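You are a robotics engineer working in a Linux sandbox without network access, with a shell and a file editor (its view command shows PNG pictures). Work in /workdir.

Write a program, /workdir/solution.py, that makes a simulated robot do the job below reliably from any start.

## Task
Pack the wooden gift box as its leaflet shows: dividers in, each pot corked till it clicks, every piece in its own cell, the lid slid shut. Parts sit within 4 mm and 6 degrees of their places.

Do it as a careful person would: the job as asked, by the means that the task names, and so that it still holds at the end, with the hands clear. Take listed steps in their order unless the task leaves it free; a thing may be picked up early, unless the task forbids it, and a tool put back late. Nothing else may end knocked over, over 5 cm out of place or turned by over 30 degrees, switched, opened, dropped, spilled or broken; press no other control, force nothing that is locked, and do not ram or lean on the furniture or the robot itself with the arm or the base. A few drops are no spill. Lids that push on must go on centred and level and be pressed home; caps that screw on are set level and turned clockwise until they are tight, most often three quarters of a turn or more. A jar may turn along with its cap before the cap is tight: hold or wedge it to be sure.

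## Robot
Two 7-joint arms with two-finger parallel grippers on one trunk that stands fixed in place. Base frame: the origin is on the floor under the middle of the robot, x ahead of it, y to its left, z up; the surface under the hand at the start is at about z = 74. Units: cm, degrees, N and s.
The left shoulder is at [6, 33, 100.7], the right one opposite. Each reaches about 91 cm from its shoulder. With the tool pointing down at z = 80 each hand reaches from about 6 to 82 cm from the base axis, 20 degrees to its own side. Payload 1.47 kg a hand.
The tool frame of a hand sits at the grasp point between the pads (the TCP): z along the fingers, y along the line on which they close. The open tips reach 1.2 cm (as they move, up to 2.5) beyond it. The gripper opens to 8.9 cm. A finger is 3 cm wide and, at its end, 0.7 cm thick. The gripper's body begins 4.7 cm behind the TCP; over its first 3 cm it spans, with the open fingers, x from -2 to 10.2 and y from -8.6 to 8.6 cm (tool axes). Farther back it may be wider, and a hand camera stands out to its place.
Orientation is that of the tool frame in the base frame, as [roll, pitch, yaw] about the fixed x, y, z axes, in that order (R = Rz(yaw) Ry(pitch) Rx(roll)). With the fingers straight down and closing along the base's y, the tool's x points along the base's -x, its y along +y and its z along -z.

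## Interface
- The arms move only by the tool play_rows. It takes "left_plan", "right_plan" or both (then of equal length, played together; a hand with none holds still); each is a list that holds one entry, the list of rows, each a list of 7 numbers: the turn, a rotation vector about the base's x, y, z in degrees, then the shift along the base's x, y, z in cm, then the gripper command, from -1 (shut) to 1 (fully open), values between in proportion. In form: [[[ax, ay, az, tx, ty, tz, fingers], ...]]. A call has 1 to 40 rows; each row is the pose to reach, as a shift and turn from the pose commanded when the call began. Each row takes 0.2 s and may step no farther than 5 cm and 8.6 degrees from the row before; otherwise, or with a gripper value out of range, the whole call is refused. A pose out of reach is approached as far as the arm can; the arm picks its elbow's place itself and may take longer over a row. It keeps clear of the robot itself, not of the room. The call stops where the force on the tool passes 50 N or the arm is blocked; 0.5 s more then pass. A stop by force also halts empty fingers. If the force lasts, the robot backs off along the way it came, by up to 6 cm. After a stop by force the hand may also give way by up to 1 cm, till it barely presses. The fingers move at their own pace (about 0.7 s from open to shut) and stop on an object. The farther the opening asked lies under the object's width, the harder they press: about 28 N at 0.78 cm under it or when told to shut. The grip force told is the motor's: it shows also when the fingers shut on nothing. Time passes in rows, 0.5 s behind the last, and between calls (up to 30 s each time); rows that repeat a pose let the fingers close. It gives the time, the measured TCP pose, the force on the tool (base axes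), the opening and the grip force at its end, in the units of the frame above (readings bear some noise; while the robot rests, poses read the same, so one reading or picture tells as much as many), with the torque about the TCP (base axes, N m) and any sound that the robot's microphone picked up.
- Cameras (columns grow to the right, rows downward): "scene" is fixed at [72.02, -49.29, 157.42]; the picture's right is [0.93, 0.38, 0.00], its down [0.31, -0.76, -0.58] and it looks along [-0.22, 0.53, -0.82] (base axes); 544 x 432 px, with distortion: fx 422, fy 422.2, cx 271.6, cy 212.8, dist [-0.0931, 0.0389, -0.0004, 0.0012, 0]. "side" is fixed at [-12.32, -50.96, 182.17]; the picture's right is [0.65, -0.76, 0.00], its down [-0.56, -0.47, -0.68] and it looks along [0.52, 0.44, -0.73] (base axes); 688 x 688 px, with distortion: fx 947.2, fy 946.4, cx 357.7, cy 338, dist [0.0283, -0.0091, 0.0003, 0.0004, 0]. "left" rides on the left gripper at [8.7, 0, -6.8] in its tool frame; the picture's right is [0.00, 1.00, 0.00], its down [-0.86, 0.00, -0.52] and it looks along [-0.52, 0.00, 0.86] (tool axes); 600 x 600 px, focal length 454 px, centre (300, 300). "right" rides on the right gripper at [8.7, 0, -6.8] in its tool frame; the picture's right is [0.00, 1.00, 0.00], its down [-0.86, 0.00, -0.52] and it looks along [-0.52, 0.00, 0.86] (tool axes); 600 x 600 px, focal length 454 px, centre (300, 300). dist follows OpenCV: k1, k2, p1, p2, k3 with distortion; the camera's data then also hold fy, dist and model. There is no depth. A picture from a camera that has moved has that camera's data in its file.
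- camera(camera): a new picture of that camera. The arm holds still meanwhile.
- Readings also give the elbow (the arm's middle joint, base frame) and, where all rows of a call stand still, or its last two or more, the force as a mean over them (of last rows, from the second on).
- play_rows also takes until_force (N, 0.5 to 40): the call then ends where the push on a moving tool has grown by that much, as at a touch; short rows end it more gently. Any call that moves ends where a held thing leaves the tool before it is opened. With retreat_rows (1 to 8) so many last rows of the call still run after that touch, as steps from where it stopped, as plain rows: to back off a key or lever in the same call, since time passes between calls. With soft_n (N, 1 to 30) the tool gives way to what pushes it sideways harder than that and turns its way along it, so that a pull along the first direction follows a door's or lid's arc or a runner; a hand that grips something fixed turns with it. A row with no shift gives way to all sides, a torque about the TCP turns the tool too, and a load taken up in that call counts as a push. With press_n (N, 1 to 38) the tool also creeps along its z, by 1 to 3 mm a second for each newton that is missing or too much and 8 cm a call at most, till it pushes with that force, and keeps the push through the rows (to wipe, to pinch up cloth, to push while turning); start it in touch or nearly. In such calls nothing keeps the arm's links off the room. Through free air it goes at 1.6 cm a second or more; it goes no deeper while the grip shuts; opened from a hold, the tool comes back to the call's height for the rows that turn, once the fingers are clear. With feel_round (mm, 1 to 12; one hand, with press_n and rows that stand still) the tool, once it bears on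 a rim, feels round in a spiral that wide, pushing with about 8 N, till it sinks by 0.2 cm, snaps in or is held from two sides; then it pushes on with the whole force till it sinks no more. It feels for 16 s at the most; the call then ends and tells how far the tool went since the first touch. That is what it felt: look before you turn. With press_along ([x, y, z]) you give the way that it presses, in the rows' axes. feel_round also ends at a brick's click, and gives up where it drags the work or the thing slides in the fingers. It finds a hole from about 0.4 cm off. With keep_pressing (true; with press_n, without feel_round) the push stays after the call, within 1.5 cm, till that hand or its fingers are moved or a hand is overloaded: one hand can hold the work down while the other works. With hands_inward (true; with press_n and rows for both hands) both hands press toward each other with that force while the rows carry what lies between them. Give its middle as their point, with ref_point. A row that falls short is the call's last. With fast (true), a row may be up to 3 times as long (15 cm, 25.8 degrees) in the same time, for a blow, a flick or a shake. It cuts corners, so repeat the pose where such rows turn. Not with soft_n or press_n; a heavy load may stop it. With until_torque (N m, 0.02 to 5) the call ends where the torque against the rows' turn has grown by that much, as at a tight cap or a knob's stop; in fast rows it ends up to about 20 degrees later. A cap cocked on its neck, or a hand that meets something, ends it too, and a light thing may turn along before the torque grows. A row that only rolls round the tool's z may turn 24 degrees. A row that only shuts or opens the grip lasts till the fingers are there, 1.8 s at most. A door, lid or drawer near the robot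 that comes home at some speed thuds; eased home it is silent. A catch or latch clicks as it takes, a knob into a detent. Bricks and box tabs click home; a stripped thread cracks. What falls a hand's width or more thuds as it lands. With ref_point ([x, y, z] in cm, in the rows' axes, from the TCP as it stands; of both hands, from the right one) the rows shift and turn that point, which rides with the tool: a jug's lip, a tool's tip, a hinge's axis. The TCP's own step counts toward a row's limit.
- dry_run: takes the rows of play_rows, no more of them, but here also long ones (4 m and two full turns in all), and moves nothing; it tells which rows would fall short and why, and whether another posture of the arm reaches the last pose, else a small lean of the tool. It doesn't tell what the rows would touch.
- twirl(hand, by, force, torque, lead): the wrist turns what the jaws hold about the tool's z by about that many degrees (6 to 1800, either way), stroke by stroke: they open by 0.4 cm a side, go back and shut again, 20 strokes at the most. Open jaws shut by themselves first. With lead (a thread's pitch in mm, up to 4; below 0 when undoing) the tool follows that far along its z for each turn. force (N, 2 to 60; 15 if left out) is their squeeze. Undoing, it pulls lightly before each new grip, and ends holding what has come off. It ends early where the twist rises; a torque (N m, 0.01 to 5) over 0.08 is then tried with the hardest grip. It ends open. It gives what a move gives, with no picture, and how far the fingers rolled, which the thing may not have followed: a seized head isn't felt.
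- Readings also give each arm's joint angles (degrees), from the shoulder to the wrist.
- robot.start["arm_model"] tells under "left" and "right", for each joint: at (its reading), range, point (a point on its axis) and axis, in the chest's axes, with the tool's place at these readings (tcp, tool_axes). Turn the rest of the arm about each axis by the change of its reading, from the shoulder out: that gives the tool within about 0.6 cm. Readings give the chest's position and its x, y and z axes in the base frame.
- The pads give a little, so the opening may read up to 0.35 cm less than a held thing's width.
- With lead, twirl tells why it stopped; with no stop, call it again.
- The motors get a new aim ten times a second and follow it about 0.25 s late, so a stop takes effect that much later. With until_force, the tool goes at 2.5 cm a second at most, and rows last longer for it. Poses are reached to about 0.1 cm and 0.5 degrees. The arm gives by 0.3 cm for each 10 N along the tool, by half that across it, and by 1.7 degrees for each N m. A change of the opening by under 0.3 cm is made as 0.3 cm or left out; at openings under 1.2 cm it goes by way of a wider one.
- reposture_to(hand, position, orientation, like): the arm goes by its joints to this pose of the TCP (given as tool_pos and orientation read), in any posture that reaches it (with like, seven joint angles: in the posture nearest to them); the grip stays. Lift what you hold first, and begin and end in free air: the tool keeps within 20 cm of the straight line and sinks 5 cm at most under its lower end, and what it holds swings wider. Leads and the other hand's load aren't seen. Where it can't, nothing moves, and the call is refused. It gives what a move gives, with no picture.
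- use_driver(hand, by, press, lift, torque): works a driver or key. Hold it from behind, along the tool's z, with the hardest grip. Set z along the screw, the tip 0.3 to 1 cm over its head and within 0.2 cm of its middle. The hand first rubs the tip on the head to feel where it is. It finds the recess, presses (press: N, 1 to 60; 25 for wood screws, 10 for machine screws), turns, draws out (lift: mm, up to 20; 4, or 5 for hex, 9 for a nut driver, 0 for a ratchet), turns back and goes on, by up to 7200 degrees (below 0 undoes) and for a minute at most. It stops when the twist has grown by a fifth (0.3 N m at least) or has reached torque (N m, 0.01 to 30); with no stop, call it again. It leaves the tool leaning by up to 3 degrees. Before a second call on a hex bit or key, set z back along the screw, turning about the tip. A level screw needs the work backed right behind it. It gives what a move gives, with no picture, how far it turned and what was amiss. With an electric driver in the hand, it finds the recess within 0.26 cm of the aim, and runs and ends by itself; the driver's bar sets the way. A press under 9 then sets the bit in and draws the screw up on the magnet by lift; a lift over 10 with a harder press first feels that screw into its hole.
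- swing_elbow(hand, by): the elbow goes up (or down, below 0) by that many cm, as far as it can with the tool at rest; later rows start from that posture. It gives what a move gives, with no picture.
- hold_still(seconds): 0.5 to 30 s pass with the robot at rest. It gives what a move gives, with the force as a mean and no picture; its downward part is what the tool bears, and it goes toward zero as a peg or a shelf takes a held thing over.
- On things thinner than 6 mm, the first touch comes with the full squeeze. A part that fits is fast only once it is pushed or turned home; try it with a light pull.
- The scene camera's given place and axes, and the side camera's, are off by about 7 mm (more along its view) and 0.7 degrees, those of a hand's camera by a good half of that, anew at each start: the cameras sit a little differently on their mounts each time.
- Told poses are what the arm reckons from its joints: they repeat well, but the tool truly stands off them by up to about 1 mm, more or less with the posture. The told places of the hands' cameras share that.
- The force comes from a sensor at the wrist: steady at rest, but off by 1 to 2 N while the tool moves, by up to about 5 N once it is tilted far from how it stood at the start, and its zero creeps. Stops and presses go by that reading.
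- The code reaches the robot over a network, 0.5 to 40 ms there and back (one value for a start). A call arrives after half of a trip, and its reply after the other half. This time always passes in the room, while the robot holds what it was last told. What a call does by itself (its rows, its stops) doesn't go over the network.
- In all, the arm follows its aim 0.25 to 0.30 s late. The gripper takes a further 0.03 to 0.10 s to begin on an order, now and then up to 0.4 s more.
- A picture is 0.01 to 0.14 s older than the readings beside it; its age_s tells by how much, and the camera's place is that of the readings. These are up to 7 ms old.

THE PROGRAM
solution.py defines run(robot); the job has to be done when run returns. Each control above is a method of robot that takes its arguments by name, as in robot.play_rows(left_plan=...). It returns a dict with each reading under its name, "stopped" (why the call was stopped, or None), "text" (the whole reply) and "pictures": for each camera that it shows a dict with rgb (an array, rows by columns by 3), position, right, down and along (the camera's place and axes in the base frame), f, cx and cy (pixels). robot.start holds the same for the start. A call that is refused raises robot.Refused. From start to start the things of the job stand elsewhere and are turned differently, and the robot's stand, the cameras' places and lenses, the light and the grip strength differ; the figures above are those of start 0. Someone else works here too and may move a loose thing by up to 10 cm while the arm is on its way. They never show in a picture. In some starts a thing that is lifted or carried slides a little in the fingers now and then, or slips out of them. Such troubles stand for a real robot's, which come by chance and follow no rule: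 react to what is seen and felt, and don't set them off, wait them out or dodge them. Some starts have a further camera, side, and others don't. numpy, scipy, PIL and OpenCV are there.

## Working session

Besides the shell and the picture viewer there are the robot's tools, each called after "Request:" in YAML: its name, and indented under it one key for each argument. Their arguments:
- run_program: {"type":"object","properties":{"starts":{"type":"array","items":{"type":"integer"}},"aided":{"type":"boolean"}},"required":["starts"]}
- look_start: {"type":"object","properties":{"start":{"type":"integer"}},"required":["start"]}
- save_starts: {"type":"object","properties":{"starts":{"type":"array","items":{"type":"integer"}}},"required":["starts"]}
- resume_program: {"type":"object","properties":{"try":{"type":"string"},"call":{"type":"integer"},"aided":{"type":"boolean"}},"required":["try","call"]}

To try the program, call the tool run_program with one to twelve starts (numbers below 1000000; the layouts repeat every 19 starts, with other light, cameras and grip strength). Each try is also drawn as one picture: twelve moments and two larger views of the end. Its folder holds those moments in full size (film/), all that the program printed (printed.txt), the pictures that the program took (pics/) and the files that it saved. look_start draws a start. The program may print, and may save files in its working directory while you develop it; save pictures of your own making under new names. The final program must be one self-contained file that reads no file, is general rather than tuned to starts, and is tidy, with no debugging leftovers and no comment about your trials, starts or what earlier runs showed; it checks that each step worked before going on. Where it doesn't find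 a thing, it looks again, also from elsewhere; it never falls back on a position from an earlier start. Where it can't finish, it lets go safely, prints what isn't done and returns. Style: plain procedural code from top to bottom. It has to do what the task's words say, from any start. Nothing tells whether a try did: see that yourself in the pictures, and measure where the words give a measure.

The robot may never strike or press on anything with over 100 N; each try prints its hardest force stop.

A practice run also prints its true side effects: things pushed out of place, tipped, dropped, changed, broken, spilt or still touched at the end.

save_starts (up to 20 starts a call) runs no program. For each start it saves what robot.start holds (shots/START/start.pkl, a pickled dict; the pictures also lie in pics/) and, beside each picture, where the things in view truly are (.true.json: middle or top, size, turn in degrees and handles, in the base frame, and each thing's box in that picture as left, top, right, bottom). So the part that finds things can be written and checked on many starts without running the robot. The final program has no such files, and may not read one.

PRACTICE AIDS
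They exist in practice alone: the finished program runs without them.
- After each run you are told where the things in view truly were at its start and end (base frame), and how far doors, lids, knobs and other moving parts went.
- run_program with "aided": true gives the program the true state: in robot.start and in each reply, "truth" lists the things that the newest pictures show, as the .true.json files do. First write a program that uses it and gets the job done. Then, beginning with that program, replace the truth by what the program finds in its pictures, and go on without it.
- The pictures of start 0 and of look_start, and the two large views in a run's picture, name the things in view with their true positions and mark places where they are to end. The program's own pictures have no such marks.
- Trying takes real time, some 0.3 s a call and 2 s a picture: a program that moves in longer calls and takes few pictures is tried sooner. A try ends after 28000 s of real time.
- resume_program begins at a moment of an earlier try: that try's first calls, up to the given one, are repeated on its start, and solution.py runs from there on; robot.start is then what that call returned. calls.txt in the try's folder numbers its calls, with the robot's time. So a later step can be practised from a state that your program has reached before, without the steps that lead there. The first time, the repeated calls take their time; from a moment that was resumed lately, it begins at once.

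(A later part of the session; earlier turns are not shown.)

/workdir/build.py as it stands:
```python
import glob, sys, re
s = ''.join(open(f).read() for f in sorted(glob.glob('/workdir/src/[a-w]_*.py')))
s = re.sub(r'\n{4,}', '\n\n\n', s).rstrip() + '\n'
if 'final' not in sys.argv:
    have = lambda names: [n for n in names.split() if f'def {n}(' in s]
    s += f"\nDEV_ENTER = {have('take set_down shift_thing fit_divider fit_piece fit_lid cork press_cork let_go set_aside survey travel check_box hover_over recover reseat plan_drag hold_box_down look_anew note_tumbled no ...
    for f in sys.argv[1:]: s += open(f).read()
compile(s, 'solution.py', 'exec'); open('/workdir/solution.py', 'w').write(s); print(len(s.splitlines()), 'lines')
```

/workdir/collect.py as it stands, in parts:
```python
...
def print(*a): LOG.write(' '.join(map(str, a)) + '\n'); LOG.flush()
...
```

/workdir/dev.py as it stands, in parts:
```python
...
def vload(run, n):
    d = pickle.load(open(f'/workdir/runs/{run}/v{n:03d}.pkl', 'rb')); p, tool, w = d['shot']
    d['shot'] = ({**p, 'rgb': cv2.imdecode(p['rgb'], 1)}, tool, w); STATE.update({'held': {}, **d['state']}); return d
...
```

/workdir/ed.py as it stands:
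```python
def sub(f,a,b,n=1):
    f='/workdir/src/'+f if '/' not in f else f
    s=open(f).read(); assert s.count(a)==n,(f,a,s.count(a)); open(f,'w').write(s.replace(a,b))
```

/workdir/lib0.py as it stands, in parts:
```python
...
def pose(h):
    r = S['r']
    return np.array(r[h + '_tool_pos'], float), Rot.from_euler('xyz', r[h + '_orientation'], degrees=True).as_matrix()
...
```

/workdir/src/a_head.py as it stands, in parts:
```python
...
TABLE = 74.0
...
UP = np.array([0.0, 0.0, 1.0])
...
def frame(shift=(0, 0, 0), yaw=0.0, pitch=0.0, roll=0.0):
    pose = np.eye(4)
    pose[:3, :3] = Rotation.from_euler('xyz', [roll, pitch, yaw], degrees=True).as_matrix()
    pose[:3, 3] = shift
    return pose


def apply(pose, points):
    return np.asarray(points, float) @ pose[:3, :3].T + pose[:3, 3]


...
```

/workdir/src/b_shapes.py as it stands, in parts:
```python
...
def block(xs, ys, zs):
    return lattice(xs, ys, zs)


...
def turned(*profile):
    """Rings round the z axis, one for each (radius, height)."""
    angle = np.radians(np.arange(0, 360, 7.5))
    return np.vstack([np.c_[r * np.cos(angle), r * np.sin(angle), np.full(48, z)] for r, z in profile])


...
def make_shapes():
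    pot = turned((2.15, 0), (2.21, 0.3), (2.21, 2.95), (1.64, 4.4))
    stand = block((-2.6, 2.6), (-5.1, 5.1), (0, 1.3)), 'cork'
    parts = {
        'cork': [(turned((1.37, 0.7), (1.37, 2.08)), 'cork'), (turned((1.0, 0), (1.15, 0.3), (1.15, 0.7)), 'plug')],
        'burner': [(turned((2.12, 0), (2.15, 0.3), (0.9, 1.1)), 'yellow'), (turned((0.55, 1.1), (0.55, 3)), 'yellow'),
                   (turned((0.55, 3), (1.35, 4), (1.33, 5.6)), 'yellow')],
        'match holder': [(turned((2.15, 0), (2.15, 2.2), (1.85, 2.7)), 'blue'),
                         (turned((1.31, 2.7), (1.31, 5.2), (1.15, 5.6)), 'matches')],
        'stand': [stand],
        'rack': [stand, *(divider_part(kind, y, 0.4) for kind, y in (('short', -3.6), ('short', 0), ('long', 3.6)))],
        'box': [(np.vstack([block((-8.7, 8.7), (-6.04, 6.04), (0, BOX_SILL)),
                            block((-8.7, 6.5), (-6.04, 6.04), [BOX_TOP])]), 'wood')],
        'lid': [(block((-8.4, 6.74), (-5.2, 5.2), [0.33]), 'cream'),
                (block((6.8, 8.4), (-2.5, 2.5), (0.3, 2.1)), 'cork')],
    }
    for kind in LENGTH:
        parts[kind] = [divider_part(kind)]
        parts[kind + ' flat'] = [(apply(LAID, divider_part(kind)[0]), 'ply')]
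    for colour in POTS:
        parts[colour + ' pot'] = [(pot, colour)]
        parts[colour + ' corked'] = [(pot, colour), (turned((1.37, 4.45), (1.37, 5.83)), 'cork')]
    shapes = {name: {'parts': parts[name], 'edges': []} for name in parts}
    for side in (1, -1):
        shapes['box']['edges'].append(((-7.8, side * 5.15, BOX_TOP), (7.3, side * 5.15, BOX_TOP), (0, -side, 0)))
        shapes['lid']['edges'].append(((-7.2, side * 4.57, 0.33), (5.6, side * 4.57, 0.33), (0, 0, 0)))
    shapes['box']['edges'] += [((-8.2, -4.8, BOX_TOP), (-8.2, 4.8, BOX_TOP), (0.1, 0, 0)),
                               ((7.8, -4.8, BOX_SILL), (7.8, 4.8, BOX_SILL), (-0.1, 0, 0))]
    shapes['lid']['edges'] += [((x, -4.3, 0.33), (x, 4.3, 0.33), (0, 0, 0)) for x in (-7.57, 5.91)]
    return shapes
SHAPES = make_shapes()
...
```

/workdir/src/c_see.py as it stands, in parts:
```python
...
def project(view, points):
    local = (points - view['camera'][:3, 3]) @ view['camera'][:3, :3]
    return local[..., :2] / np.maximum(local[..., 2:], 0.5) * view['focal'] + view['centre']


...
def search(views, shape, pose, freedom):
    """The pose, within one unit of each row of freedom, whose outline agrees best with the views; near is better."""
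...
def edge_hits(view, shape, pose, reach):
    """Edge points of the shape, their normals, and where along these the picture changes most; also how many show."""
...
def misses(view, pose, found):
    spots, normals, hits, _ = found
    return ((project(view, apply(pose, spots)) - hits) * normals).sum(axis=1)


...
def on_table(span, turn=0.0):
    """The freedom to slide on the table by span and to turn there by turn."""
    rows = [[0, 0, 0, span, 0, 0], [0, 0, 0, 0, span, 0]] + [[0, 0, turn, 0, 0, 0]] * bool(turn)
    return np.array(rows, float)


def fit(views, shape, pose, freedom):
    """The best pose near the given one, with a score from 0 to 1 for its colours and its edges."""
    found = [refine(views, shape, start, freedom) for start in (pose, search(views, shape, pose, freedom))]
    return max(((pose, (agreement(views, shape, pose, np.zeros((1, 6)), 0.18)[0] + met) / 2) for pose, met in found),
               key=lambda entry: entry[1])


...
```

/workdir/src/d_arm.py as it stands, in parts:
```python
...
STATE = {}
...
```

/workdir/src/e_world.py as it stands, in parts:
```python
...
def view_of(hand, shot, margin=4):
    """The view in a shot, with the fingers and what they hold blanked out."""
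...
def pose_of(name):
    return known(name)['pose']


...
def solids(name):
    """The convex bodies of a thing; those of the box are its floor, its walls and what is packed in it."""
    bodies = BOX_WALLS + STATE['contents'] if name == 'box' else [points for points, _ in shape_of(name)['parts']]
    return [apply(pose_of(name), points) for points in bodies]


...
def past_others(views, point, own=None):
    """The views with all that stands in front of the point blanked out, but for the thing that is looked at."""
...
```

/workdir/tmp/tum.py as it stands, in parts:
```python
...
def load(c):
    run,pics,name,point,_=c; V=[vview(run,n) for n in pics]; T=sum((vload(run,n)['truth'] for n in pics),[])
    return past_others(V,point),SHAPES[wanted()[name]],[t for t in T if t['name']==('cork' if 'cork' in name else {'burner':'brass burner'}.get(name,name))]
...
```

```bash
cd /workdir && for r in runs/020_start11[5-7]; do grep -v ' \. ' $r/log.txt | grep -A16 'fit_piece' | grep -E 'fit_piece|HELD|fit \[' | cut -c1-170; grep ' end ' $r/log.txt | cut -c1-80; done | head -120
```

```text
 459.7 fit_piece red pot
 463.3       fit ['red corked'] ([40.69 5.91 74.00 y0.0 t0.0] 0.71) moved [ 0.    0.04 -0.06  0.  ] err [0.09 0.01 0.72] 132.0
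 465.4     fit ['red corked'] ([40.70 5.91 74.00 y0.0 t0.0] 0.67) moved [ 0.    0.   -0.01  0.  ] err [0.1  0.01 0.72] 132.0
 470.0     HELD red pot [-0.13 -0.08  0.77] tilt 0 yaw -131.8
 470.0     fit ['box'] ([61.14 7.85 74.00 y29.0 t0.0] 0.94) moved [ 0.02  0.02 -0.04  0.  ] err [ 0.04 -0.05  0.04] 0.0
 480.0 fit_piece green pot
 493.3       fit ['green corked'] ([42.57 26.68 74.00 y0.0 t0.0] 0.78) moved [ 0.    0.05 -0.12  0.  ] err [-0.03 -0.02  0.72] -170.0
 496.4     fit ['green corked'] ([42.59 26.67 74.00 y0.0 t0.0] 0.65) moved [ 0.    0.02 -0.01  0.  ] err [-0.01 -0.03  0.72] -170.0
 501.8     HELD green pot [-0.03  0.03  0.7 ] tilt 0 yaw 169.0
 501.8     fit ['box'] ([60.96 7.85 74.00 y29.2 t0.0] 0.90) moved [ 0.15 -0.18 -0.    0.  ] err [-0.04  0.05  0.04] 0.2
 512.5 fit_piece burner
 525.7       fit ['burner'] ([50.11 -29.27 74.00 y0.0 t0.0] 0.71) moved [ 0.   -0.05  0.17  0.  ] err [0.01 0.03 0.  ] 87.0
 529.3     fit ['burner'] ([50.11 -29.22 74.00 y0.0 t0.0] 0.65) moved [ 0.   -0.    0.05  0.  ] err [0.01 0.08 0.  ] 87.0
 536.9     HELD brass burner [ 0.17 -0.03  0.  ] tilt 0 yaw -87.6
 536.9     fit ['box'] ([60.99 7.84 74.00 y29.1 t0.0] 0.94) moved [-0.01  0.03 -0.01  0.  ] err [-0.01  0.04  0.04] 0.1
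 546.7 fit_piece match holder
 560.9       fit ['match holder'] ([41.56 -11.77 74.00 y0.0 t0.0] 0.82) moved [0.   0.04 0.07 0.  ] err [0.06 0.13 0.  ] 5.0
 564.3     fit ['match holder'] ([41.56 -11.77 74.00 y0.0 t0.0] 0.75) moved [ 0.   -0.    0.01  0.  ] err [0.06 0.13 0.  ] 5.0
 570.4     HELD match holder [0.05 0.05 0.01] tilt 0 yaw -5.1
 570.4     fit ['box'] ([60.97 7.85 74.00 y29.1 t0.0] 0.95) moved [-0.   -0.02  0.02  0.  ] err [-0.03  0.05  0.04] 0.1
 580.2 fit_piece yellow pot
 587.2       fit ['yellow corked'] ([45.14 -2.91 74.00 y0.0 t0.0] 0.74) moved [ 0.    0.04 -0.13  0.  ] err [ 0.04 -0.01  0.72] 174.0
 590.3     fit ['yellow corked'] ([45.10 -2.91 74.00 y0.0 t0.0] 0.67) moved [ 0.   -0.04 -0.01  0.  ] err [ 0.   -0.01  0.72] 174.0
 595.0     HELD yellow pot [-0.07  0.05  0.7 ] tilt 0 yaw -174.5
 595.0     fit ['box'] ([60.97 7.87 74.00 y29.2 t0.0] 0.88) moved [0.01 0.   0.02 0.  ] err [-0.03  0.07  0.04] 0.2
 604.7 fit_piece purple pot
 611.9       fit ['purple corked'] ([43.40 16.36 74.00 y0.0 t0.0] 0.80) moved [ 0.   -0.03 -0.    0.  ] err [ 0.   -0.04  0.72] 122.0
 613.9     fit ['purple corked'] ([43.40 16.31 74.00 y0.0 t0.0] 0.65) moved [ 0.    0.   -0.05  0.  ] err [ 0.   -0.09  0.72] 122.0
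 619.6     HELD purple pot [-0.1   0.02  0.61] tilt 1 yaw -122.1
 619.6     fit ['box'] ([60.78 7.74 74.00 y28.7 t0.0] 0.88) moved [-0.45 -0.18 -0.14  0.  ] err [-0.02  0.04  0.04] -0.3
 786.1 end long divider [ 0.  0. -0.] 0
 786.1 end short divider [-0.01  0.02 -0.  ] 0
 786.1 end short divider [ 0.01 -0.02 -0.  ] 0
 786.1 end sliding lid [ 0.02 -0.01 -0.05] 0
 786.1 end brass burner [ 0.06 -0.08  0.  ] 0
 786.1 end match holder [ 0.02 -0.1   0.  ] 0
 786.1 end red pot [ 0.14  0.13 -0.  ] 0
 786.1 end cork [0.14 0.13 0.  ] 0
 786.1 end green pot [ 0.05  0.07 -0.  ] 0
 786.1 end cork [0.05 0.07 0.  ] 0
 786.1 end yellow pot [-0.05  0.16 -0.  ] 0
 786.1 end cork [-0.05  0.16  0.  ] 0
 786.1 end purple pot [ 0.09  0.09 -0.  ] 0
 786.1 end cork [0.09 0.09 0.  ] 0
 460.8 fit_piece red pot
 473.6       fit ['red corked'] ([37.84 -14.98 74.00 y0.0 t0.0] 0.74) moved [0.   0.1  0.03 0.  ] err [0.04 0.12 0.72] 11.0
 476.8     fit ['red corked'] ([37.90 -15.10 74.00 y0.0 t0.0] 0.70) moved [ 0.    0.06 -0.12  0.  ] err [ 0.1  -0.    0.72] 11.0
 482.8     HELD red pot [-0.07  0.04  0.72] tilt 0 yaw -10.5
 482.8     fit ['box'] ([56.90 13.31 74.00 y-257.5 t0.0] 0.93) moved [0.16 0.   0.14 0.  ] err [0.   0.11 0.04] 0.5
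 493.4 fit_piece green pot
 506.9       fit ['green corked'] ([39.77 2.41 74.00 y0.0 t0.0] 0.72) moved [ 0.    0.04 -0.14  0.  ] err [-0.03 -0.09  0.72] -88.0
 510.1     fit ['green corked'] ([39.80 2.42 74.00 y0.0 t0.0] 0.67) moved [0.   0.03 0.01 0.  ] err [-0.   -0.08  0.72] -88.0
 515.2     HELD green pot [-0.08  0.11  0.74] tilt 0 yaw 87.8
 515.2     fit ['box'] ([56.89 13.00 74.00 y-257.4 t0.0] 0.92) moved [ 0.1  -0.01 -0.31  0.  ] err [-0.01 -0.1   0.04] -0.4
 525.7 fit_piece burner
 533.5       fit ['burner'] ([45.01 -8.21 74.00 y0.0 t0.0] 0.71) moved [ 0.   -0.02 -0.04  0.  ] err [ 0.01 -0.01  0.  ] 61.0
 535.9     fit ['burner'] ([45.01 -8.21 74.00 y0.0 t0.0] 0.63) moved [ 0.    0.   -0.01  0.  ] err [ 0.01 -0.01  0.  ] 61.0
 541.7     HELD brass burner [ 0.04  0.11 -0.03] tilt 0 yaw -60.9
 541.7     fit ['box'] ([56.87 13.01 74.00 y-257.5 t0.0] 0.89) moved [-0.11 -0.02  0.    0.  ] err [-0.03 -0.09  0.04] -0.5
 551.4 fit_piece match holder
 561.4       fit ['match holder'] ([48.23 7.75 74.00 y0.0 t0.0] 0.69) moved [ 0.   -0.21 -0.03  0.  ] err [-0.17 -0.15  0.  ] 59.0
 565.0     fit ['match holder'] ([48.39 7.80 74.00 y0.0 t0.0] 0.66) moved [0.   0.15 0.06 0.  ] err [-0.01 -0.1   0.  ] 59.0
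 568.9     HELD match holder [-0.01 -0.14 -0.01] tilt 0 yaw -58.4
 568.9     fit ['box'] ([56.90 12.97 74.00 y-257.6 t0.0] 0.86) moved [-0.03  0.03 -0.03  0.  ] err [-0.   -0.13  0.04] -0.6
 578.6 fit_piece yellow pot
 586.6       fit ['yellow corked'] ([39.50 11.44 74.00 y0.0 t0.0] 0.68) moved [ 0.    0.18 -0.19  0.  ] err [ 0.   -0.16  0.72] -13.0
 589.6     fit ['yellow corked'] ([39.50 11.42 74.00 y0.0 t0.0] 0.63) moved [ 0.   -0.   -0.01  0.  ] err [-0.   -0.18  0.72] -13.0
 595.0     HELD yellow pot [-0.12  0.07  0.66] tilt 0 yaw 13.8
 595.0     fit ['box'] ([56.90 12.99 74.00 y-257.6 t0.0] 0.94) moved [-0.04  0.    0.02  0.  ] err [-0.   -0.11  0.04] -0.6
 604.7 fit_piece purple pot
 613.1       fit ['purple corked'] ([39.67 33.00 74.00 y0.0 t0.0] 0.70) moved [0.   0.   0.05 0.  ] err [ 0.07 -0.1   0.72] 41.0
 615.1     fit ['purple corked'] ([39.68 33.00 74.00 y0.0 t0.0] 0.65) moved [0.   0.01 0.   0.  ] err [ 0.08 -0.1   0.72] 41.0
 620.7     HELD purple pot [-0.12  0.07  0.76] tilt 0 yaw -40.2
 620.7     fit ['box'] ([56.91 12.93 74.00 y-257.5 t0.0] 0.94) moved [ 0.08  0.01 -0.06  0.  ] err [ 0.01 -0.07  0.04] 0.5
 757.1 end long divider [-0.  0. -0.] 0
 757.1 end short divider [-0.08  0.02 -0.  ] 0
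 757.1 end short divider [-0.02  0.   -0.  ] 0
 757.1 end sliding lid [ 0.02  0.05 -0.05] 0
 757.1 end brass burner [-0.08  0.1   0.  ] 0
 757.1 end match holder [0.   0.02 0.  ] 0
 757.1 end red pot [ 0.08  0.09 -0.  ] 0
 757.1 end cork [0.08 0.09 0.  ] 0
 757.1 end green pot [ 0.16  0.09 -0.  ] 0
 757.1 end cork [0.16 0.09 0.  ] 0
 757.1 end yellow pot [ 0.06 -0.04 -0.  ] 0
 757.1 end cork [ 0.06 -0.04  0.  ] 0
 757.1 end purple pot [-0.08 -0.09 -0.  ] 0
 757.1 end cork [-0.08 -0.09  0.  ] 0
 501.0 fit_piece red pot
 517.1       fit ['red corked'] ([45.95 7.31 74.00 y0.0 t0.0] 0.67) moved [0.   0.03 0.02 0.  ] err [-0.05 -0.09  0.72] 47.0
 519.1     fit ['red corked'] ([45.91 7.31 74.00 y0.0 t0.0] 0.62) moved [ 0.   -0.04 -0.01  0.  ] err [-0.09 -0.09  0.72] 47.0
 524.6     HELD red pot [-0.03 -0.    0.67] tilt 0 yaw -46.7
 524.6     fit ['box'] ([62.14 2.02 74.00 y-101.9 t0.0] 0.91) moved [ 0.08  0.03 -0.05  0.  ] err [ 0.04 -0.08  0.04] 0.1
 534.4 fit_piece green pot
 542.3       fit ['green corked'] ([48.27 24.24 74.00 y0.0 t0.0] 0.72) moved [ 0.    0.17 -0.1   0.  ] err [-0.03 -0.06  0.72] 92.0
 545.4     fit ['green corked'] ([48.23 24.23 74.00 y0.0 t0.0] 0.66) moved [ 0.   -0.04 -0.01  0.  ] err [-0.07 -0.07  0.72] 92.0
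 551.6     HELD green pot [-0.06 -0.06  0.73] tilt 0 yaw -92.2
 551.6     fit ['box'] ([62.17 2.17 74.00 y-101.8 t0.0] 0.89) moved [0.12 0.03 0.15 0.  ] err [-0.03 -0.03  0.04] 0.2
 562.4 fit_piece burner
 571.9       fit ['burner'] ([45.53 15.89 74.00 y0.0 t0.0] 0.71) moved [ 0.   -0.06  0.12  0.  ] err [-0.07  0.09  0.  ] 33.0
 575.5     fit ['burner'] ([45.53 15.91 74.00 y0.0 t0.0] 0.62) moved [ 0.   -0.    0.02  0.  ] err [-0.07  0.11  0.  ] 33.0
 581.0     HELD brass burner [ 0.17 -0.04 -0.02] tilt 0 yaw -33.1
 581.0     fit ['box'] ([62.22 2.12 74.00 y-101.7 t0.0] 0.79) moved [ 0.08  0.05 -0.05  0.  ] err [ 0.02 -0.08  0.04] 0.3
 590.8 fit_piece match holder
 605.4       fit ['match holder'] ([45.16 -27.20 74.00 y0.0 t0.0] 0.82) moved [ 0.   -0.04  0.07  0.  ] err [-0.04  0.    0.  ] 111.0
 608.1     fit ['match holder'] ([45.16 -27.21 74.00 y0.0 t0.0] 0.75) moved [ 0.   -0.   -0.02  0.  ] err [-0.04 -0.01  0.  ] 111.0
 614.7     HELD match holder [ 0.03 -0.03 -0.02] tilt 0 yaw -111.6
 614.7     fit ['box'] ([62.26 2.16 74.00 y-101.7 t0.0] 0.93) moved [-0.05  0.04  0.05  0.  ] err [ 0.06 -0.04  0.04] 0.3
 624.6 fit_piece yellow pot
 634.8       fit ['yellow corked'] ([52.93 -22.79 74.00 y0.0 t0.0] 0.63) moved [ 0.    0.09 -0.08  0.  ] err [ 0.03 -0.09  0.72] -176.0
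 639.8     fit ['yellow corked'] ([52.96 -22.80 74.00 y0.0 t0.0] 0.58) moved [ 0.    0.02 -0.02  0.  ] err [ 0.06 -0.1   0.72] -176.0
 647.1     HELD yellow pot [-0.09 -0.04  0.66] tilt 0 yaw 175.8
 647.1     fit ['box'] ([62.20 2.13 74.00 y-101.8 t0.0] 0.94) moved [-0.02 -0.06 -0.03  0.  ] err [ 0.   -0.07  0.04] 0.2
 656.9 fit_piece purple pot
 661.7       fit ['purple corked'] ([53.93 13.28 74.00 y0.0 t0.0] 0.68) moved [0.   0.38 0.09 0.  ] err [ 0.13 -0.12  0.72] -1.0
 663.0       fit ['purple corked'] ([53.96 13.28 74.00 y0.0 t0.0] 0.68) moved [0.   0.03 0.   0.  ] err [ 0.16 -0.12  0.72] -1.0
 665.2     fit ['purple corked'] ([53.96 13.28 74.00 y0.0 t0.0] 0.63) moved [0. 0. 0. 0.] err [ 0.16 -0.12  0.72] -1.0
 670.0     HELD purple pot [-0.17 -0.    0.69] tilt 1 yaw 1.1
 670.0     fit ['box'] ([62.24 2.19 74.00 y-101.9 t0.0] 0.94) moved [-0.11  0.03  0.06  0.  ] err [ 0.04 -0.01  0.04] 0.1
 791.0 end long divider [ 0.02 -0.1  -0.  ] 0
```

```bash
cd /workdir && cat > tmp/held.py <<'E'
import glob,re,sys,numpy as np
D={}
for pre in sys.argv[1:]:
  for f in glob.glob(f'/workdir/runs/{pre}*/log.txt'):
    L=[l for l in open(f) if ' . ' not in l]
    for i,l in enumerate(L):
        m=re.search(r'HELD (.*?) \[(.*?)\] tilt (\d+)',l)
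        if m and int(m[3])<3 and 'fit [' in L[i+1]:
            D.setdefault(m[1],[]).append([float(x) for x in m[2].split()])
for n,e in D.items():
    e=np.array(e); print(n.ljust(14),len(e),'median',np.median(e,0).round(2),'mean',e.mean(0).round(2),'sd',e.std(0).round(2), np.sort(e[:,0])[[0,1,-2,-1]])
E
python3 tmp/held.py 018 020
```

```text
long divider   37 median [ 0.   -0.03  0.  ] mean [-0.01 -0.02 -0.  ] sd [0.06 0.05 0.05] [-0.12 -0.1   0.09  0.12]
short divider  72 median [ 0.   -0.01  0.  ] mean [ 0.01 -0.01  0.  ] sd [0.06 0.06 0.05] [-0.11 -0.09  0.16  0.17]
cork           73 median [-0.11  0.   -0.02] mean [-0.1 -0.  -0. ] sd [0.09 0.04 0.08] [-0.35 -0.25  0.13  0.16]
red pot        18 median [-0.07 -0.    0.7 ] mean [-0.08 -0.02  0.7 ] sd [0.07 0.06 0.04] [-0.21 -0.17  0.05  0.07]
green pot      20 median [-0.1  -0.02  0.74] mean [-0.11 -0.02  0.73] sd [0.06 0.07 0.03] [-0.25 -0.23 -0.03 -0.02]
brass burner   18 median [ 0.09 -0.02 -0.01] mean [ 0.07 -0.01 -0.  ] sd [0.09 0.07 0.03] [-0.12 -0.1   0.18  0.19]
match holder   18 median [ 0.05 -0.02 -0.  ] mean [ 0.07 -0.01  0.01] sd [0.07 0.07 0.06] [-0.02 -0.01  0.19  0.2 ]
yellow pot     18 median [-0.08 -0.02  0.69] mean [-0.06 -0.    0.7 ] sd [0.08 0.06 0.04] [-0.25 -0.14  0.07  0.1 ]
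purple pot     20 median [-0.12  0.    0.72] mean [-0.11  0.    0.72] sd [0.1  0.07 0.05] [-0.32 -0.26  0.04  0.07]
sliding lid    35 median [-0.02 -0.02  0.15] mean [-0.01 -0.01  0.15] sd [0.05 0.06 0.04] [-0.11 -0.1   0.08  0.1 ]
```

```bash
cd /workdir && cat > tmp/bias.py <<'E'
exec(open('/workdir/dev.py').read())
import re
S=[]
for f in sorted(glob.glob('/workdir/runs/018*/log.txt')+glob.glob('/workdir/runs/020*/log.txt')):
    run=f.split('/')[-2]; L=[l for l in open(f) if ' . ' not in l]
    for i,l in enumerate(L):
        m=re.search(r"fit \['(cork|\w+ corked|burner|match holder|\w+ pot)'\] \(\[(\S+) (\S+) (\S+) .*\] (\S+)\)",l)
        p=re.search(r'pic (\d+)',L[i-1])
        if m and p and float(m[5])>.4:
            n=int(p[1]); d=vload(run,n); v=view_of(d['hand'],d['shot']); c=np.array([float(m[k]) for k in (2,3,4)])
            names=[k for k,t in STATE['things'].items() if t['shape']==m[1] and np.linalg.norm(t['pose'][:3,3]-c)<2]
            if not names or not d['truth']: continue
            t=min(d['truth'],key=lambda t:np.linalg.norm(np.array(t['centre'])[:2]-c[:2]))
            if np.linalg.norm(np.array(t['centre'])[:2]-c[:2])>.6: continue
            v=past_others([v],solids(names[0])[0].mean(axis=0),names[0])[0]
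            grip='feel' in L[i-2]
            u=project(v,c+[0,0,2]).astype(int); x0,y0=max(u[0]-170,0),max(u[1]-170,0)
            v={**v,'rgb':v['rgb'][y0:u[1]+170,x0:u[0]+170].astype(np.float16),'tint':v['tint'][y0:u[1]+170,x0:u[0]+170].astype(np.float16),'centre':v['centre']-[x0,y0]}
            S.append(dict(run=run,n=n,shape=m[1],v=v,c=c,true=np.array(t['centre']),grip=grip,old=pose_of(names[0])))
pickle.dump(S,open('/workdir/tmp/bias.pkl','wb')); print(len(S))
for k in sorted({(s['shape'].split()[-1],s['grip']) for s in S}):
    e=np.array([np.r_[(s['true']-s['c'])[:2],0]@s['v']['tool'][:3,:3] for s in S if (s['shape'].split()[-1],s['grip'])==k])
    print(k,len(e),e.mean(0)[:2],e.std(0)[:2])
E
time python3 tmp/bias.py; ls -la tmp/bias.pkl; df -h /workdir | tail -1
```

```text
469
('burner', False) 20 [ 0.05 -0.03] [0.07 0.06]
('burner', True) 20 [ 0.06 -0.03] [0.07 0.06]
('cork', False) 81 [-0.09 -0.02] [0.07 0.05]
('cork', True) 81 [-0.11 -0.02] [0.08 0.06]
('corked', False) 145 [-0.05 -0.  ] [0.08 0.04]
('corked', True) 72 [-0.1  -0.01] [0.08 0.05]
('holder', False) 20 [ 0.05 -0.03] [0.08 0.04]
('holder', True) 20 [ 0.06 -0.03] [0.08 0.05]
('pot', False) 5 [ 0.03 -0.04] [0.1  0.08]
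('pot', True) 5 [ 0.02 -0.03] [0.12 0.08]
-rw-r--r-- 1 agent agent 757511610 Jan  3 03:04 tmp/bias.pkl
/dev/vda        252G  9.7G   72G  12% /
real	0m11.919s
user	0m8.644s
sys	0m3.295s
```

```bash
cd /workdir && cat > tmp/bias2.py <<'E'
exec(open('/workdir/dev.py').read())
S=pickle.load(open('/workdir/tmp/bias.pkl','rb'))
for s in S:
    for k in ('rgb','tint'): s['v'][k]=s['v'][k].astype(np.float32)
for kind in ('cork','corked','burner','holder'):
  for grip in (False,True):
    R={}
    for s in S:
        if s['shape'].split()[-1]!=kind or s['grip']!=grip: continue
        v=s['v']; pose=frame((*s['true'][:2],TABLE)); f=edge_hits(v,SHAPES[s['shape']],pose,4); m=-misses(v,pose,f)
        P=apply(pose,f[0]); dep=(P-v['camera'][:3,3])@v['camera'][:3,2]; m=m*dep/v['focal']
        to=(v['camera'][:3,3]-pose[:3,3])[:2]; to/=np.linalg.norm(to)
        for p,x in zip(f[0],m):
            c=p[:2]@to/np.hypot(*p[:2]); R.setdefault((round(p[2]*2)/2,'near' if c>.6 else 'far' if c<-.6 else 'side'),[]).append(x)
    print(kind,grip,'; '.join(f'z{k[0]} {k[1]} n{len(x)} {np.median(x):+.2f}' for k,x in sorted(R.items()) if len(x)>40))
E
python3 tmp/bias2.py
```

```text
cork False z0.5 near n1040 +0.04; z0.5 side n514 +0.02; z1.0 side n259 +0.02; z1.5 side n279 +0.03; z2.0 far n1035 -0.06; z2.0 side n1064 -0.02
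cork True z0.0 near n721 -0.02; z0.5 near n1022 +0.04; z0.5 side n502 +0.02; z1.0 side n371 +0.02; z1.5 side n393 +0.02; z2.0 far n1016 -0.05; z2.0 side n1130 -0.02
corked False z0.0 near n2208 -0.01; z0.5 near n280 -0.00; z0.5 side n1311 -0.01; z1.0 side n313 -0.01; z1.5 side n327 -0.01; z2.0 side n320 -0.01; z2.5 side n313 -0.00; z3.0 side n2212 +0.01; z3.5 side n303 -0.06; z4.0 side n204 -0.04; z4.5 near n1779 +0.04; z4.5 side n1140 +0.03; z5.0 side n357 +0.03; z5.5 side n460 +0.03; z6.0 far n1428 -0.05; z6.0 side n1581 -0.02
corked True z0.0 near n1305 -0.02; z0.0 side n134 +0.00; z0.5 side n725 -0.01; z1.0 side n242 -0.01; z1.5 side n243 -0.01; z2.0 side n249 -0.02; z2.5 side n254 -0.01; z3.0 side n1006 +0.01; z3.5 side n227 -0.01; z4.0 side n283 -0.03; z4.5 near n841 +0.05; z4.5 side n888 +0.02; z5.0 side n360 +0.03; z5.5 side n381 +0.02; z6.0 far n576 -0.06; z6.0 side n721 -0.04
burner False z0.0 near n337 -0.05; z0.0 side n84 -0.00; z0.5 far n64 -0.00; z0.5 side n425 +0.02; z1.0 near n65 +0.09; z4.0 near n249 -0.01; z4.0 side n140 -0.03; z4.5 side n59 -0.07; z5.0 side n68 -0.03; z5.5 far n264 -0.03; z5.5 side n245 -0.02
burner True z0.0 near n326 -0.06; z0.0 side n127 -0.01; z0.5 far n216 +0.04; z0.5 side n453 +0.02; z1.0 near n75 +0.06; z2.0 side n61 +0.04; z3.0 near n64 -0.04; z4.0 near n204 -0.01; z4.0 side n172 -0.02; z4.5 side n100 -0.00; z5.0 side n111 -0.01; z5.5 far n345 -0.02; z5.5 side n313 -0.01
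holder False z0.0 near n325 -0.04; z0.0 side n135 -0.02; z1.5 side n45 +0.00; z2.0 side n382 +0.04; z2.5 near n206 -0.05; z2.5 side n98 -0.07; z3.0 side n59 -0.02; z3.5 side n55 +0.00; z4.0 side n63 +0.01; z4.5 side n67 -0.02; z5.0 side n209 -0.03; z5.5 far n175 -0.04; z5.5 side n86 +0.01
holder True z0.0 near n361 -0.04; z0.0 side n161 -0.00; z0.5 side n60 +0.00; z1.0 side n63 -0.00; z1.5 side n66 -0.01; z2.0 side n328 +0.03; z2.5 near n252 -0.01; z2.5 side n181 -0.01; z3.0 side n96 -0.04; z3.5 side n94 -0.00; z4.0 side n99 +0.00; z4.5 side n97 -0.02; z5.0 side n184 -0.02; z5.5 far n239 -0.02; z5.5 side n200 +0.01
```

```bash
cd /workdir && cat > tmp/bias3.py <<'E'
exec(open('/workdir/dev.py').read())
S=pickle.load(open('/workdir/tmp/bias.pkl','rb'))
for s in S:
    for k in ('rgb','tint'): s['v'][k]=s['v'][k].astype(np.float32)
def ev(kind,make,label):
  out=[]
  for grip in (False,True):
    E=[]
    for s in S:
        if s['shape'].split()[-1]!=kind or s['grip']!=grip: continue
        sh={'parts':make(s['shape'].split()[0]),'edges':[]} if make else SHAPES[s['shape']]
        p,sc=fit([s['v']],sh,s['old'],on_table(.8))
        E.append([*(np.r_[(s['true']-p[:3,3])[:2],0]@s['v']['tool'][:3,:3])[:2],sc])
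    E=np.array(E); out.append(f'mean {E.mean(0)} sd {E.std(0)[:2]} min {E[:,2].min():.2f}')
  print(kind,label,*out,flush=True)
plug=(turned((1.0, 0), (1.15, 0.3), (1.15, 0.7)), 'plug')
pot = turned((2.15, 0), (2.21, 0.3), (2.21, 2.95), (1.64, 4.4))
ev('cork',None,'old')
ev('cork',lambda c:[(turned((1.4,.7),(1.4,1.9),(1.25,2.08)),'cork'),plug],'a')
ev('cork',lambda c:[(turned((1.4,.7),(1.4,1.85),(1.2,2.1)),'cork'),plug],'b')
ev('corked',None,'old')
ev('corked',lambda c:[(pot,c),(turned((1.4,4.42),(1.4,5.65),(1.25,5.83)),'cork')],'a')
ev('corked',lambda c:[(pot,c),(turned((1.4,4.4),(1.4,5.6),(1.2,5.82)),'cork')],'b')
ev('burner',None,'old')
ev('burner',lambda c:[(turned((2.03, 0), (2.17, 0.3), (0.9, 1.1)), 'yellow'), (turned((0.55, 1.1), (0.55, 3)), 'yellow'),(turned((0.55, 3), (1.35, 4), (1.31, 5.6)), 'yellow')],'a')
ev('holder',None,'old')
ev('holder',lambda c:[(turned((2.08, 0),(2.15,.2), (2.17, 2.2), (1.82, 2.7)), 'blue'),(turned((1.31, 2.7), (1.3, 5.2), (1.13, 5.6)), 'matches')],'a')
E
time python3 tmp/bias3.py
```

```text
cork old mean [-0.09 -0.02  0.89] sd [0.07 0.05] min 0.79 mean [-0.11 -0.02  0.75] sd [0.08 0.06] min 0.48
cork a mean [ 0.   -0.02  0.91] sd [0.07 0.05] min 0.82 mean [ 0.   -0.02  0.77] sd [0.07 0.06] min 0.48
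cork b mean [ 0.03 -0.02  0.83] sd [0.07 0.05] min 0.73 mean [ 0.01 -0.02  0.69] sd [0.07 0.06] min 0.43
corked old mean [-0.05 -0.    0.76] sd [0.08 0.04] min 0.59 mean [-0.1  -0.01  0.63] sd [0.08 0.05] min 0.49
corked a mean [ 0.01 -0.    0.82] sd [0.07 0.04] min 0.69 mean [-0.03 -0.01  0.74] sd [0.08 0.05] min 0.63
corked b mean [ 0.02 -0.    0.81] sd [0.07 0.04] min 0.65 mean [ 0.01 -0.01  0.73] sd [0.08 0.05] min 0.59
burner old mean [ 0.05 -0.03  0.7 ] sd [0.07 0.06] min 0.57 mean [ 0.06 -0.03  0.64] sd [0.07 0.06] min 0.57
burner a mean [ 0.02 -0.03  0.67] sd [0.06 0.06] min 0.60 mean [ 0.05 -0.03  0.67] sd [0.07 0.06] min 0.59
holder old mean [ 0.05 -0.03  0.8 ] sd [0.08 0.04] min 0.69 mean [ 0.06 -0.03  0.73] sd [0.08 0.04] min 0.65
holder a mean [ 0.02 -0.03  0.81] sd [0.08 0.04] min 0.75 mean [ 0.01 -0.03  0.74] sd [0.09 0.05] min 0.64
real	0m23.752s
user	0m23.035s
sys	0m0.771s
```

```bash
cd /workdir && cat > tmp/e2.py <<'E'
exec(open('ed.py').read())
sub('b_shapes.py', '''    stand = block((-2.6, 2.6), (-5.1, 5.1), (0, 1.3)), 'cork'
    parts = {
        'cork': [(turned((1.37, 0.7), (1.37, 2.08)), 'cork'), (turned((1.0, 0), (1.15, 0.3), (1.15, 0.7)), 'plug')],
        'burner': [(turned((2.12, 0), (2.15, 0.3), (0.9, 1.1)), 'yellow'), (turned((0.55, 1.1), (0.55, 3)), 'yellow'),
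                   (turned((0.55, 3), (1.35, 4), (1.33, 5.6)), 'yellow')],
        'match holder': [(turned((2.15, 0), (2.15, 2.2), (1.85, 2.7)), 'blue'),
                         (turned((1.31, 2.7), (1.31, 5.2), (1.15, 5.6)), 'matches')],
''', '''    head = turned((1.4, 0.7), (1.4, 1.9), (1.25, 2.08))
    stand = block((-2.6, 2.6), (-5.1, 5.1), (0, 1.3)), 'cork'
    parts = {
        'cork': [(head, 'cork'), (turned((1.0, 0), (1.15, 0.3), (1.15, 0.7)), 'plug')],
        'burner': [(turned((2.07, 0), (2.16, 0.3), (0.9, 1.1)), 'yellow'), (turned((0.55, 1.1), (0.55, 3)), 'yellow'),
                   (turned((0.55, 3), (1.35, 4), (1.31, 5.6)), 'yellow')],
        'match holder': [(turned((2.08, 0), (2.15, 0.2), (2.17, 2.2), (1.82, 2.7)), 'blue'),
                         (turned((1.31, 2.7), (1.3, 5.2), (1.13, 5.6)), 'matches')],
''')
sub('b_shapes.py', '''(turned((1.37, 4.45), (1.37, 5.83)), 'cork')]''', '''(head + 3.73 * UP, 'cork')]''')
E
python3 tmp/e2.py && sed -i '/^ev(/d' tmp/bias3.py && cat >> tmp/bias3.py <<'E'
for k in ('cork','corked','burner','holder','pot'): ev(k,None,'now')
E
python3 tmp/bias3.py; rm tmp/bias.pkl; cat tmp/det.py | head -40; cat tmp/tum.py | head -40
```

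```text
cork now mean [ 0.   -0.02  0.91] sd [0.07 0.05] min 0.82 mean [ 0.   -0.02  0.77] sd [0.07 0.06] min 0.48
corked now mean [ 0.01 -0.    0.81] sd [0.07 0.04] min 0.68 mean [-0.02 -0.01  0.73] sd [0.09 0.05] min 0.59
burner now mean [ 0.03 -0.03  0.68] sd [0.06 0.06] min 0.60 mean [ 0.06 -0.03  0.66] sd [0.07 0.06] min 0.57
holder now mean [ 0.02 -0.03  0.81] sd [0.08 0.04] min 0.75 mean [ 0.01 -0.03  0.74] sd [0.09 0.05] min 0.64
pot now mean [ 0.03 -0.04  0.87] sd [0.1  0.08] min 0.81 mean [ 0.02 -0.02  0.76] sd [0.12 0.08] min 0.70
exec(open('dev.py').read())
C=pickle.load(open('tmp/cal.pkl','rb'))
NAMES={'box':'gift box','lid':'sliding lid','rack':'short divider','red pot':'red pot','green pot':'green pot','yellow pot':'yellow pot','purple pot':'purple pot','burner':'brass burner','match holder':'match holder','cork':'cork'}
for run in RUNS:
    V=[];TR=[];t0=time.time()
    for h in SIDE:
        for n in 's0 s1 s2 b0 b1 b2 b3'.split():
            d=raw(run,h,n); v=make_view(*d[:3],C[run,h][0]); blank_fingers(v,4); V.append(v); TR+=d[3]
    o=[]
    for name,tn in NAMES.items():
        T=[tpose(t) for t in TR if t['name']==tn]
        F=find(V,name,10 if name=='cork' else 3)
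        e=[min(np.linalg.norm((p-t)[:2,3]) for t in T) for p,s in F]
        ok=[k<.5 and (name not in('box','lid') or abs(step_between(f[0],T[0])[2])<5) for k,f in zip(e,F)]
        good=[f[1] for f,k in zip(F,ok) if k]; bad=[f[1] for f,k in zip(F,ok) if not k]
        o.append(f"{name[:3]}{len(good) if name=='cork' else ''} {min(good,default=0)*100:.0f}/{max(bad,default=0)*100:.0f}" + ('' if ok and ok[0] else '!!'))
    print(run[-7:],'  '.join(o),round(time.time()-t0,1))
exec(open('/workdir/dev.py').read())
import re, multiprocessing as mp
def cases(prefixes):
    for f in sorted(sum((glob.glob(f'/workdir/runs/{p}*/log.txt') for p in prefixes),[])):
        run=f.split('/')[-2]; pics=[]
        for l in open(f):
            m=re.search(r' pic (\d+)',l)
            if m: pics.append(int(m.group(1)))
            m=re.search(r'note_tumbled (.*) \.$',l)
            if m: name=m.group(1)
            m=re.search(r'TUMBLED at \[(.*?)\] score ([-\d.]+)',l)
            if m: yield run,pics[-4:],name,np.array(m.group(1).split(),float),float(m.group(2))
def load(c):
    run,pics,name,point,_=c; V=[vview(run,n) for n in pics]; T=sum((vload(run,n)['truth'] for n in pics),[])
    return past_others(V,point),SHAPES[wanted()[name]],[t for t in T if t['name']==('cork' if 'cork' in name else {'burner':'brass burner'}.get(name,name))]
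def one(c):
    V,shape,T=load(c); t0=time.process_time(); pose,s=fit_tumbled(V,shape,c[3],axis_turns()); dt=time.process_time()-t0
    pose=settled(shape,pose); cen=apply(pose,middle_of(shape) if 'pot' in c[2] else np.mean(bounds(shape),axis=0))
    t=min(T,key=lambda t:np.linalg.norm(t['centre']-c[3]),default=None)
    if t is None or np.linalg.norm(t['centre']-c[3])>4: return c,s,None,None,dt
    return c,s,np.linalg.norm(t['centre']-cen),(round(tilt(pose)),t['tilt']),dt
if __name__=='__main__':
    C=list(cases(sys.argv[1:])); C=[c for k,c in enumerate(C) if c[4]>0.3 or k%6==0]
    with mp.Pool(2) as p: R=p.map(one,C)
    print('false',sorted(round(r[1],2) for r in R if r[2] is None)[-8:]); good=[r for r in R if r[2] is not None]
    print('true',len(good),np.percentile([r[1] for r in good],[0,10,50]),'err',np.percentile([r[2] for r in good],[50,90,100]),'cpu',np.mean([r[4] for r in R]))
    for c,s,e,tl,_ in good:
        if s<0.55 or e>0.3 or abs(tl[0]-tl[1])>8: print(c[0],c[1][0],c[2],c[3],round(s,2),round(e,2),tl)
```

```bash
cd /workdir && time python3 tmp/tum.py 012 2>&1 | tail -15; python3 build.py final && python3 -m pyflakes solution.py 2>&1 | head; awk 'length>120' solution.py | wc -l; cp solution.py tmp/final_a.py
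```

```text
false [np.float64(0.26), np.float64(0.27), np.float64(0.27), np.float64(0.29), np.float64(0.32), np.float64(0.34), np.float64(0.42), np.float64(0.43)]
true 41 [0.68 0.72 0.83] err [0.07 0.13 0.16] cpu 5.46213833325926
1957 lines
python3.13: No module named pyflakes
0
real	2m38.563s
user	5m0.134s
sys	0m0.776s
```

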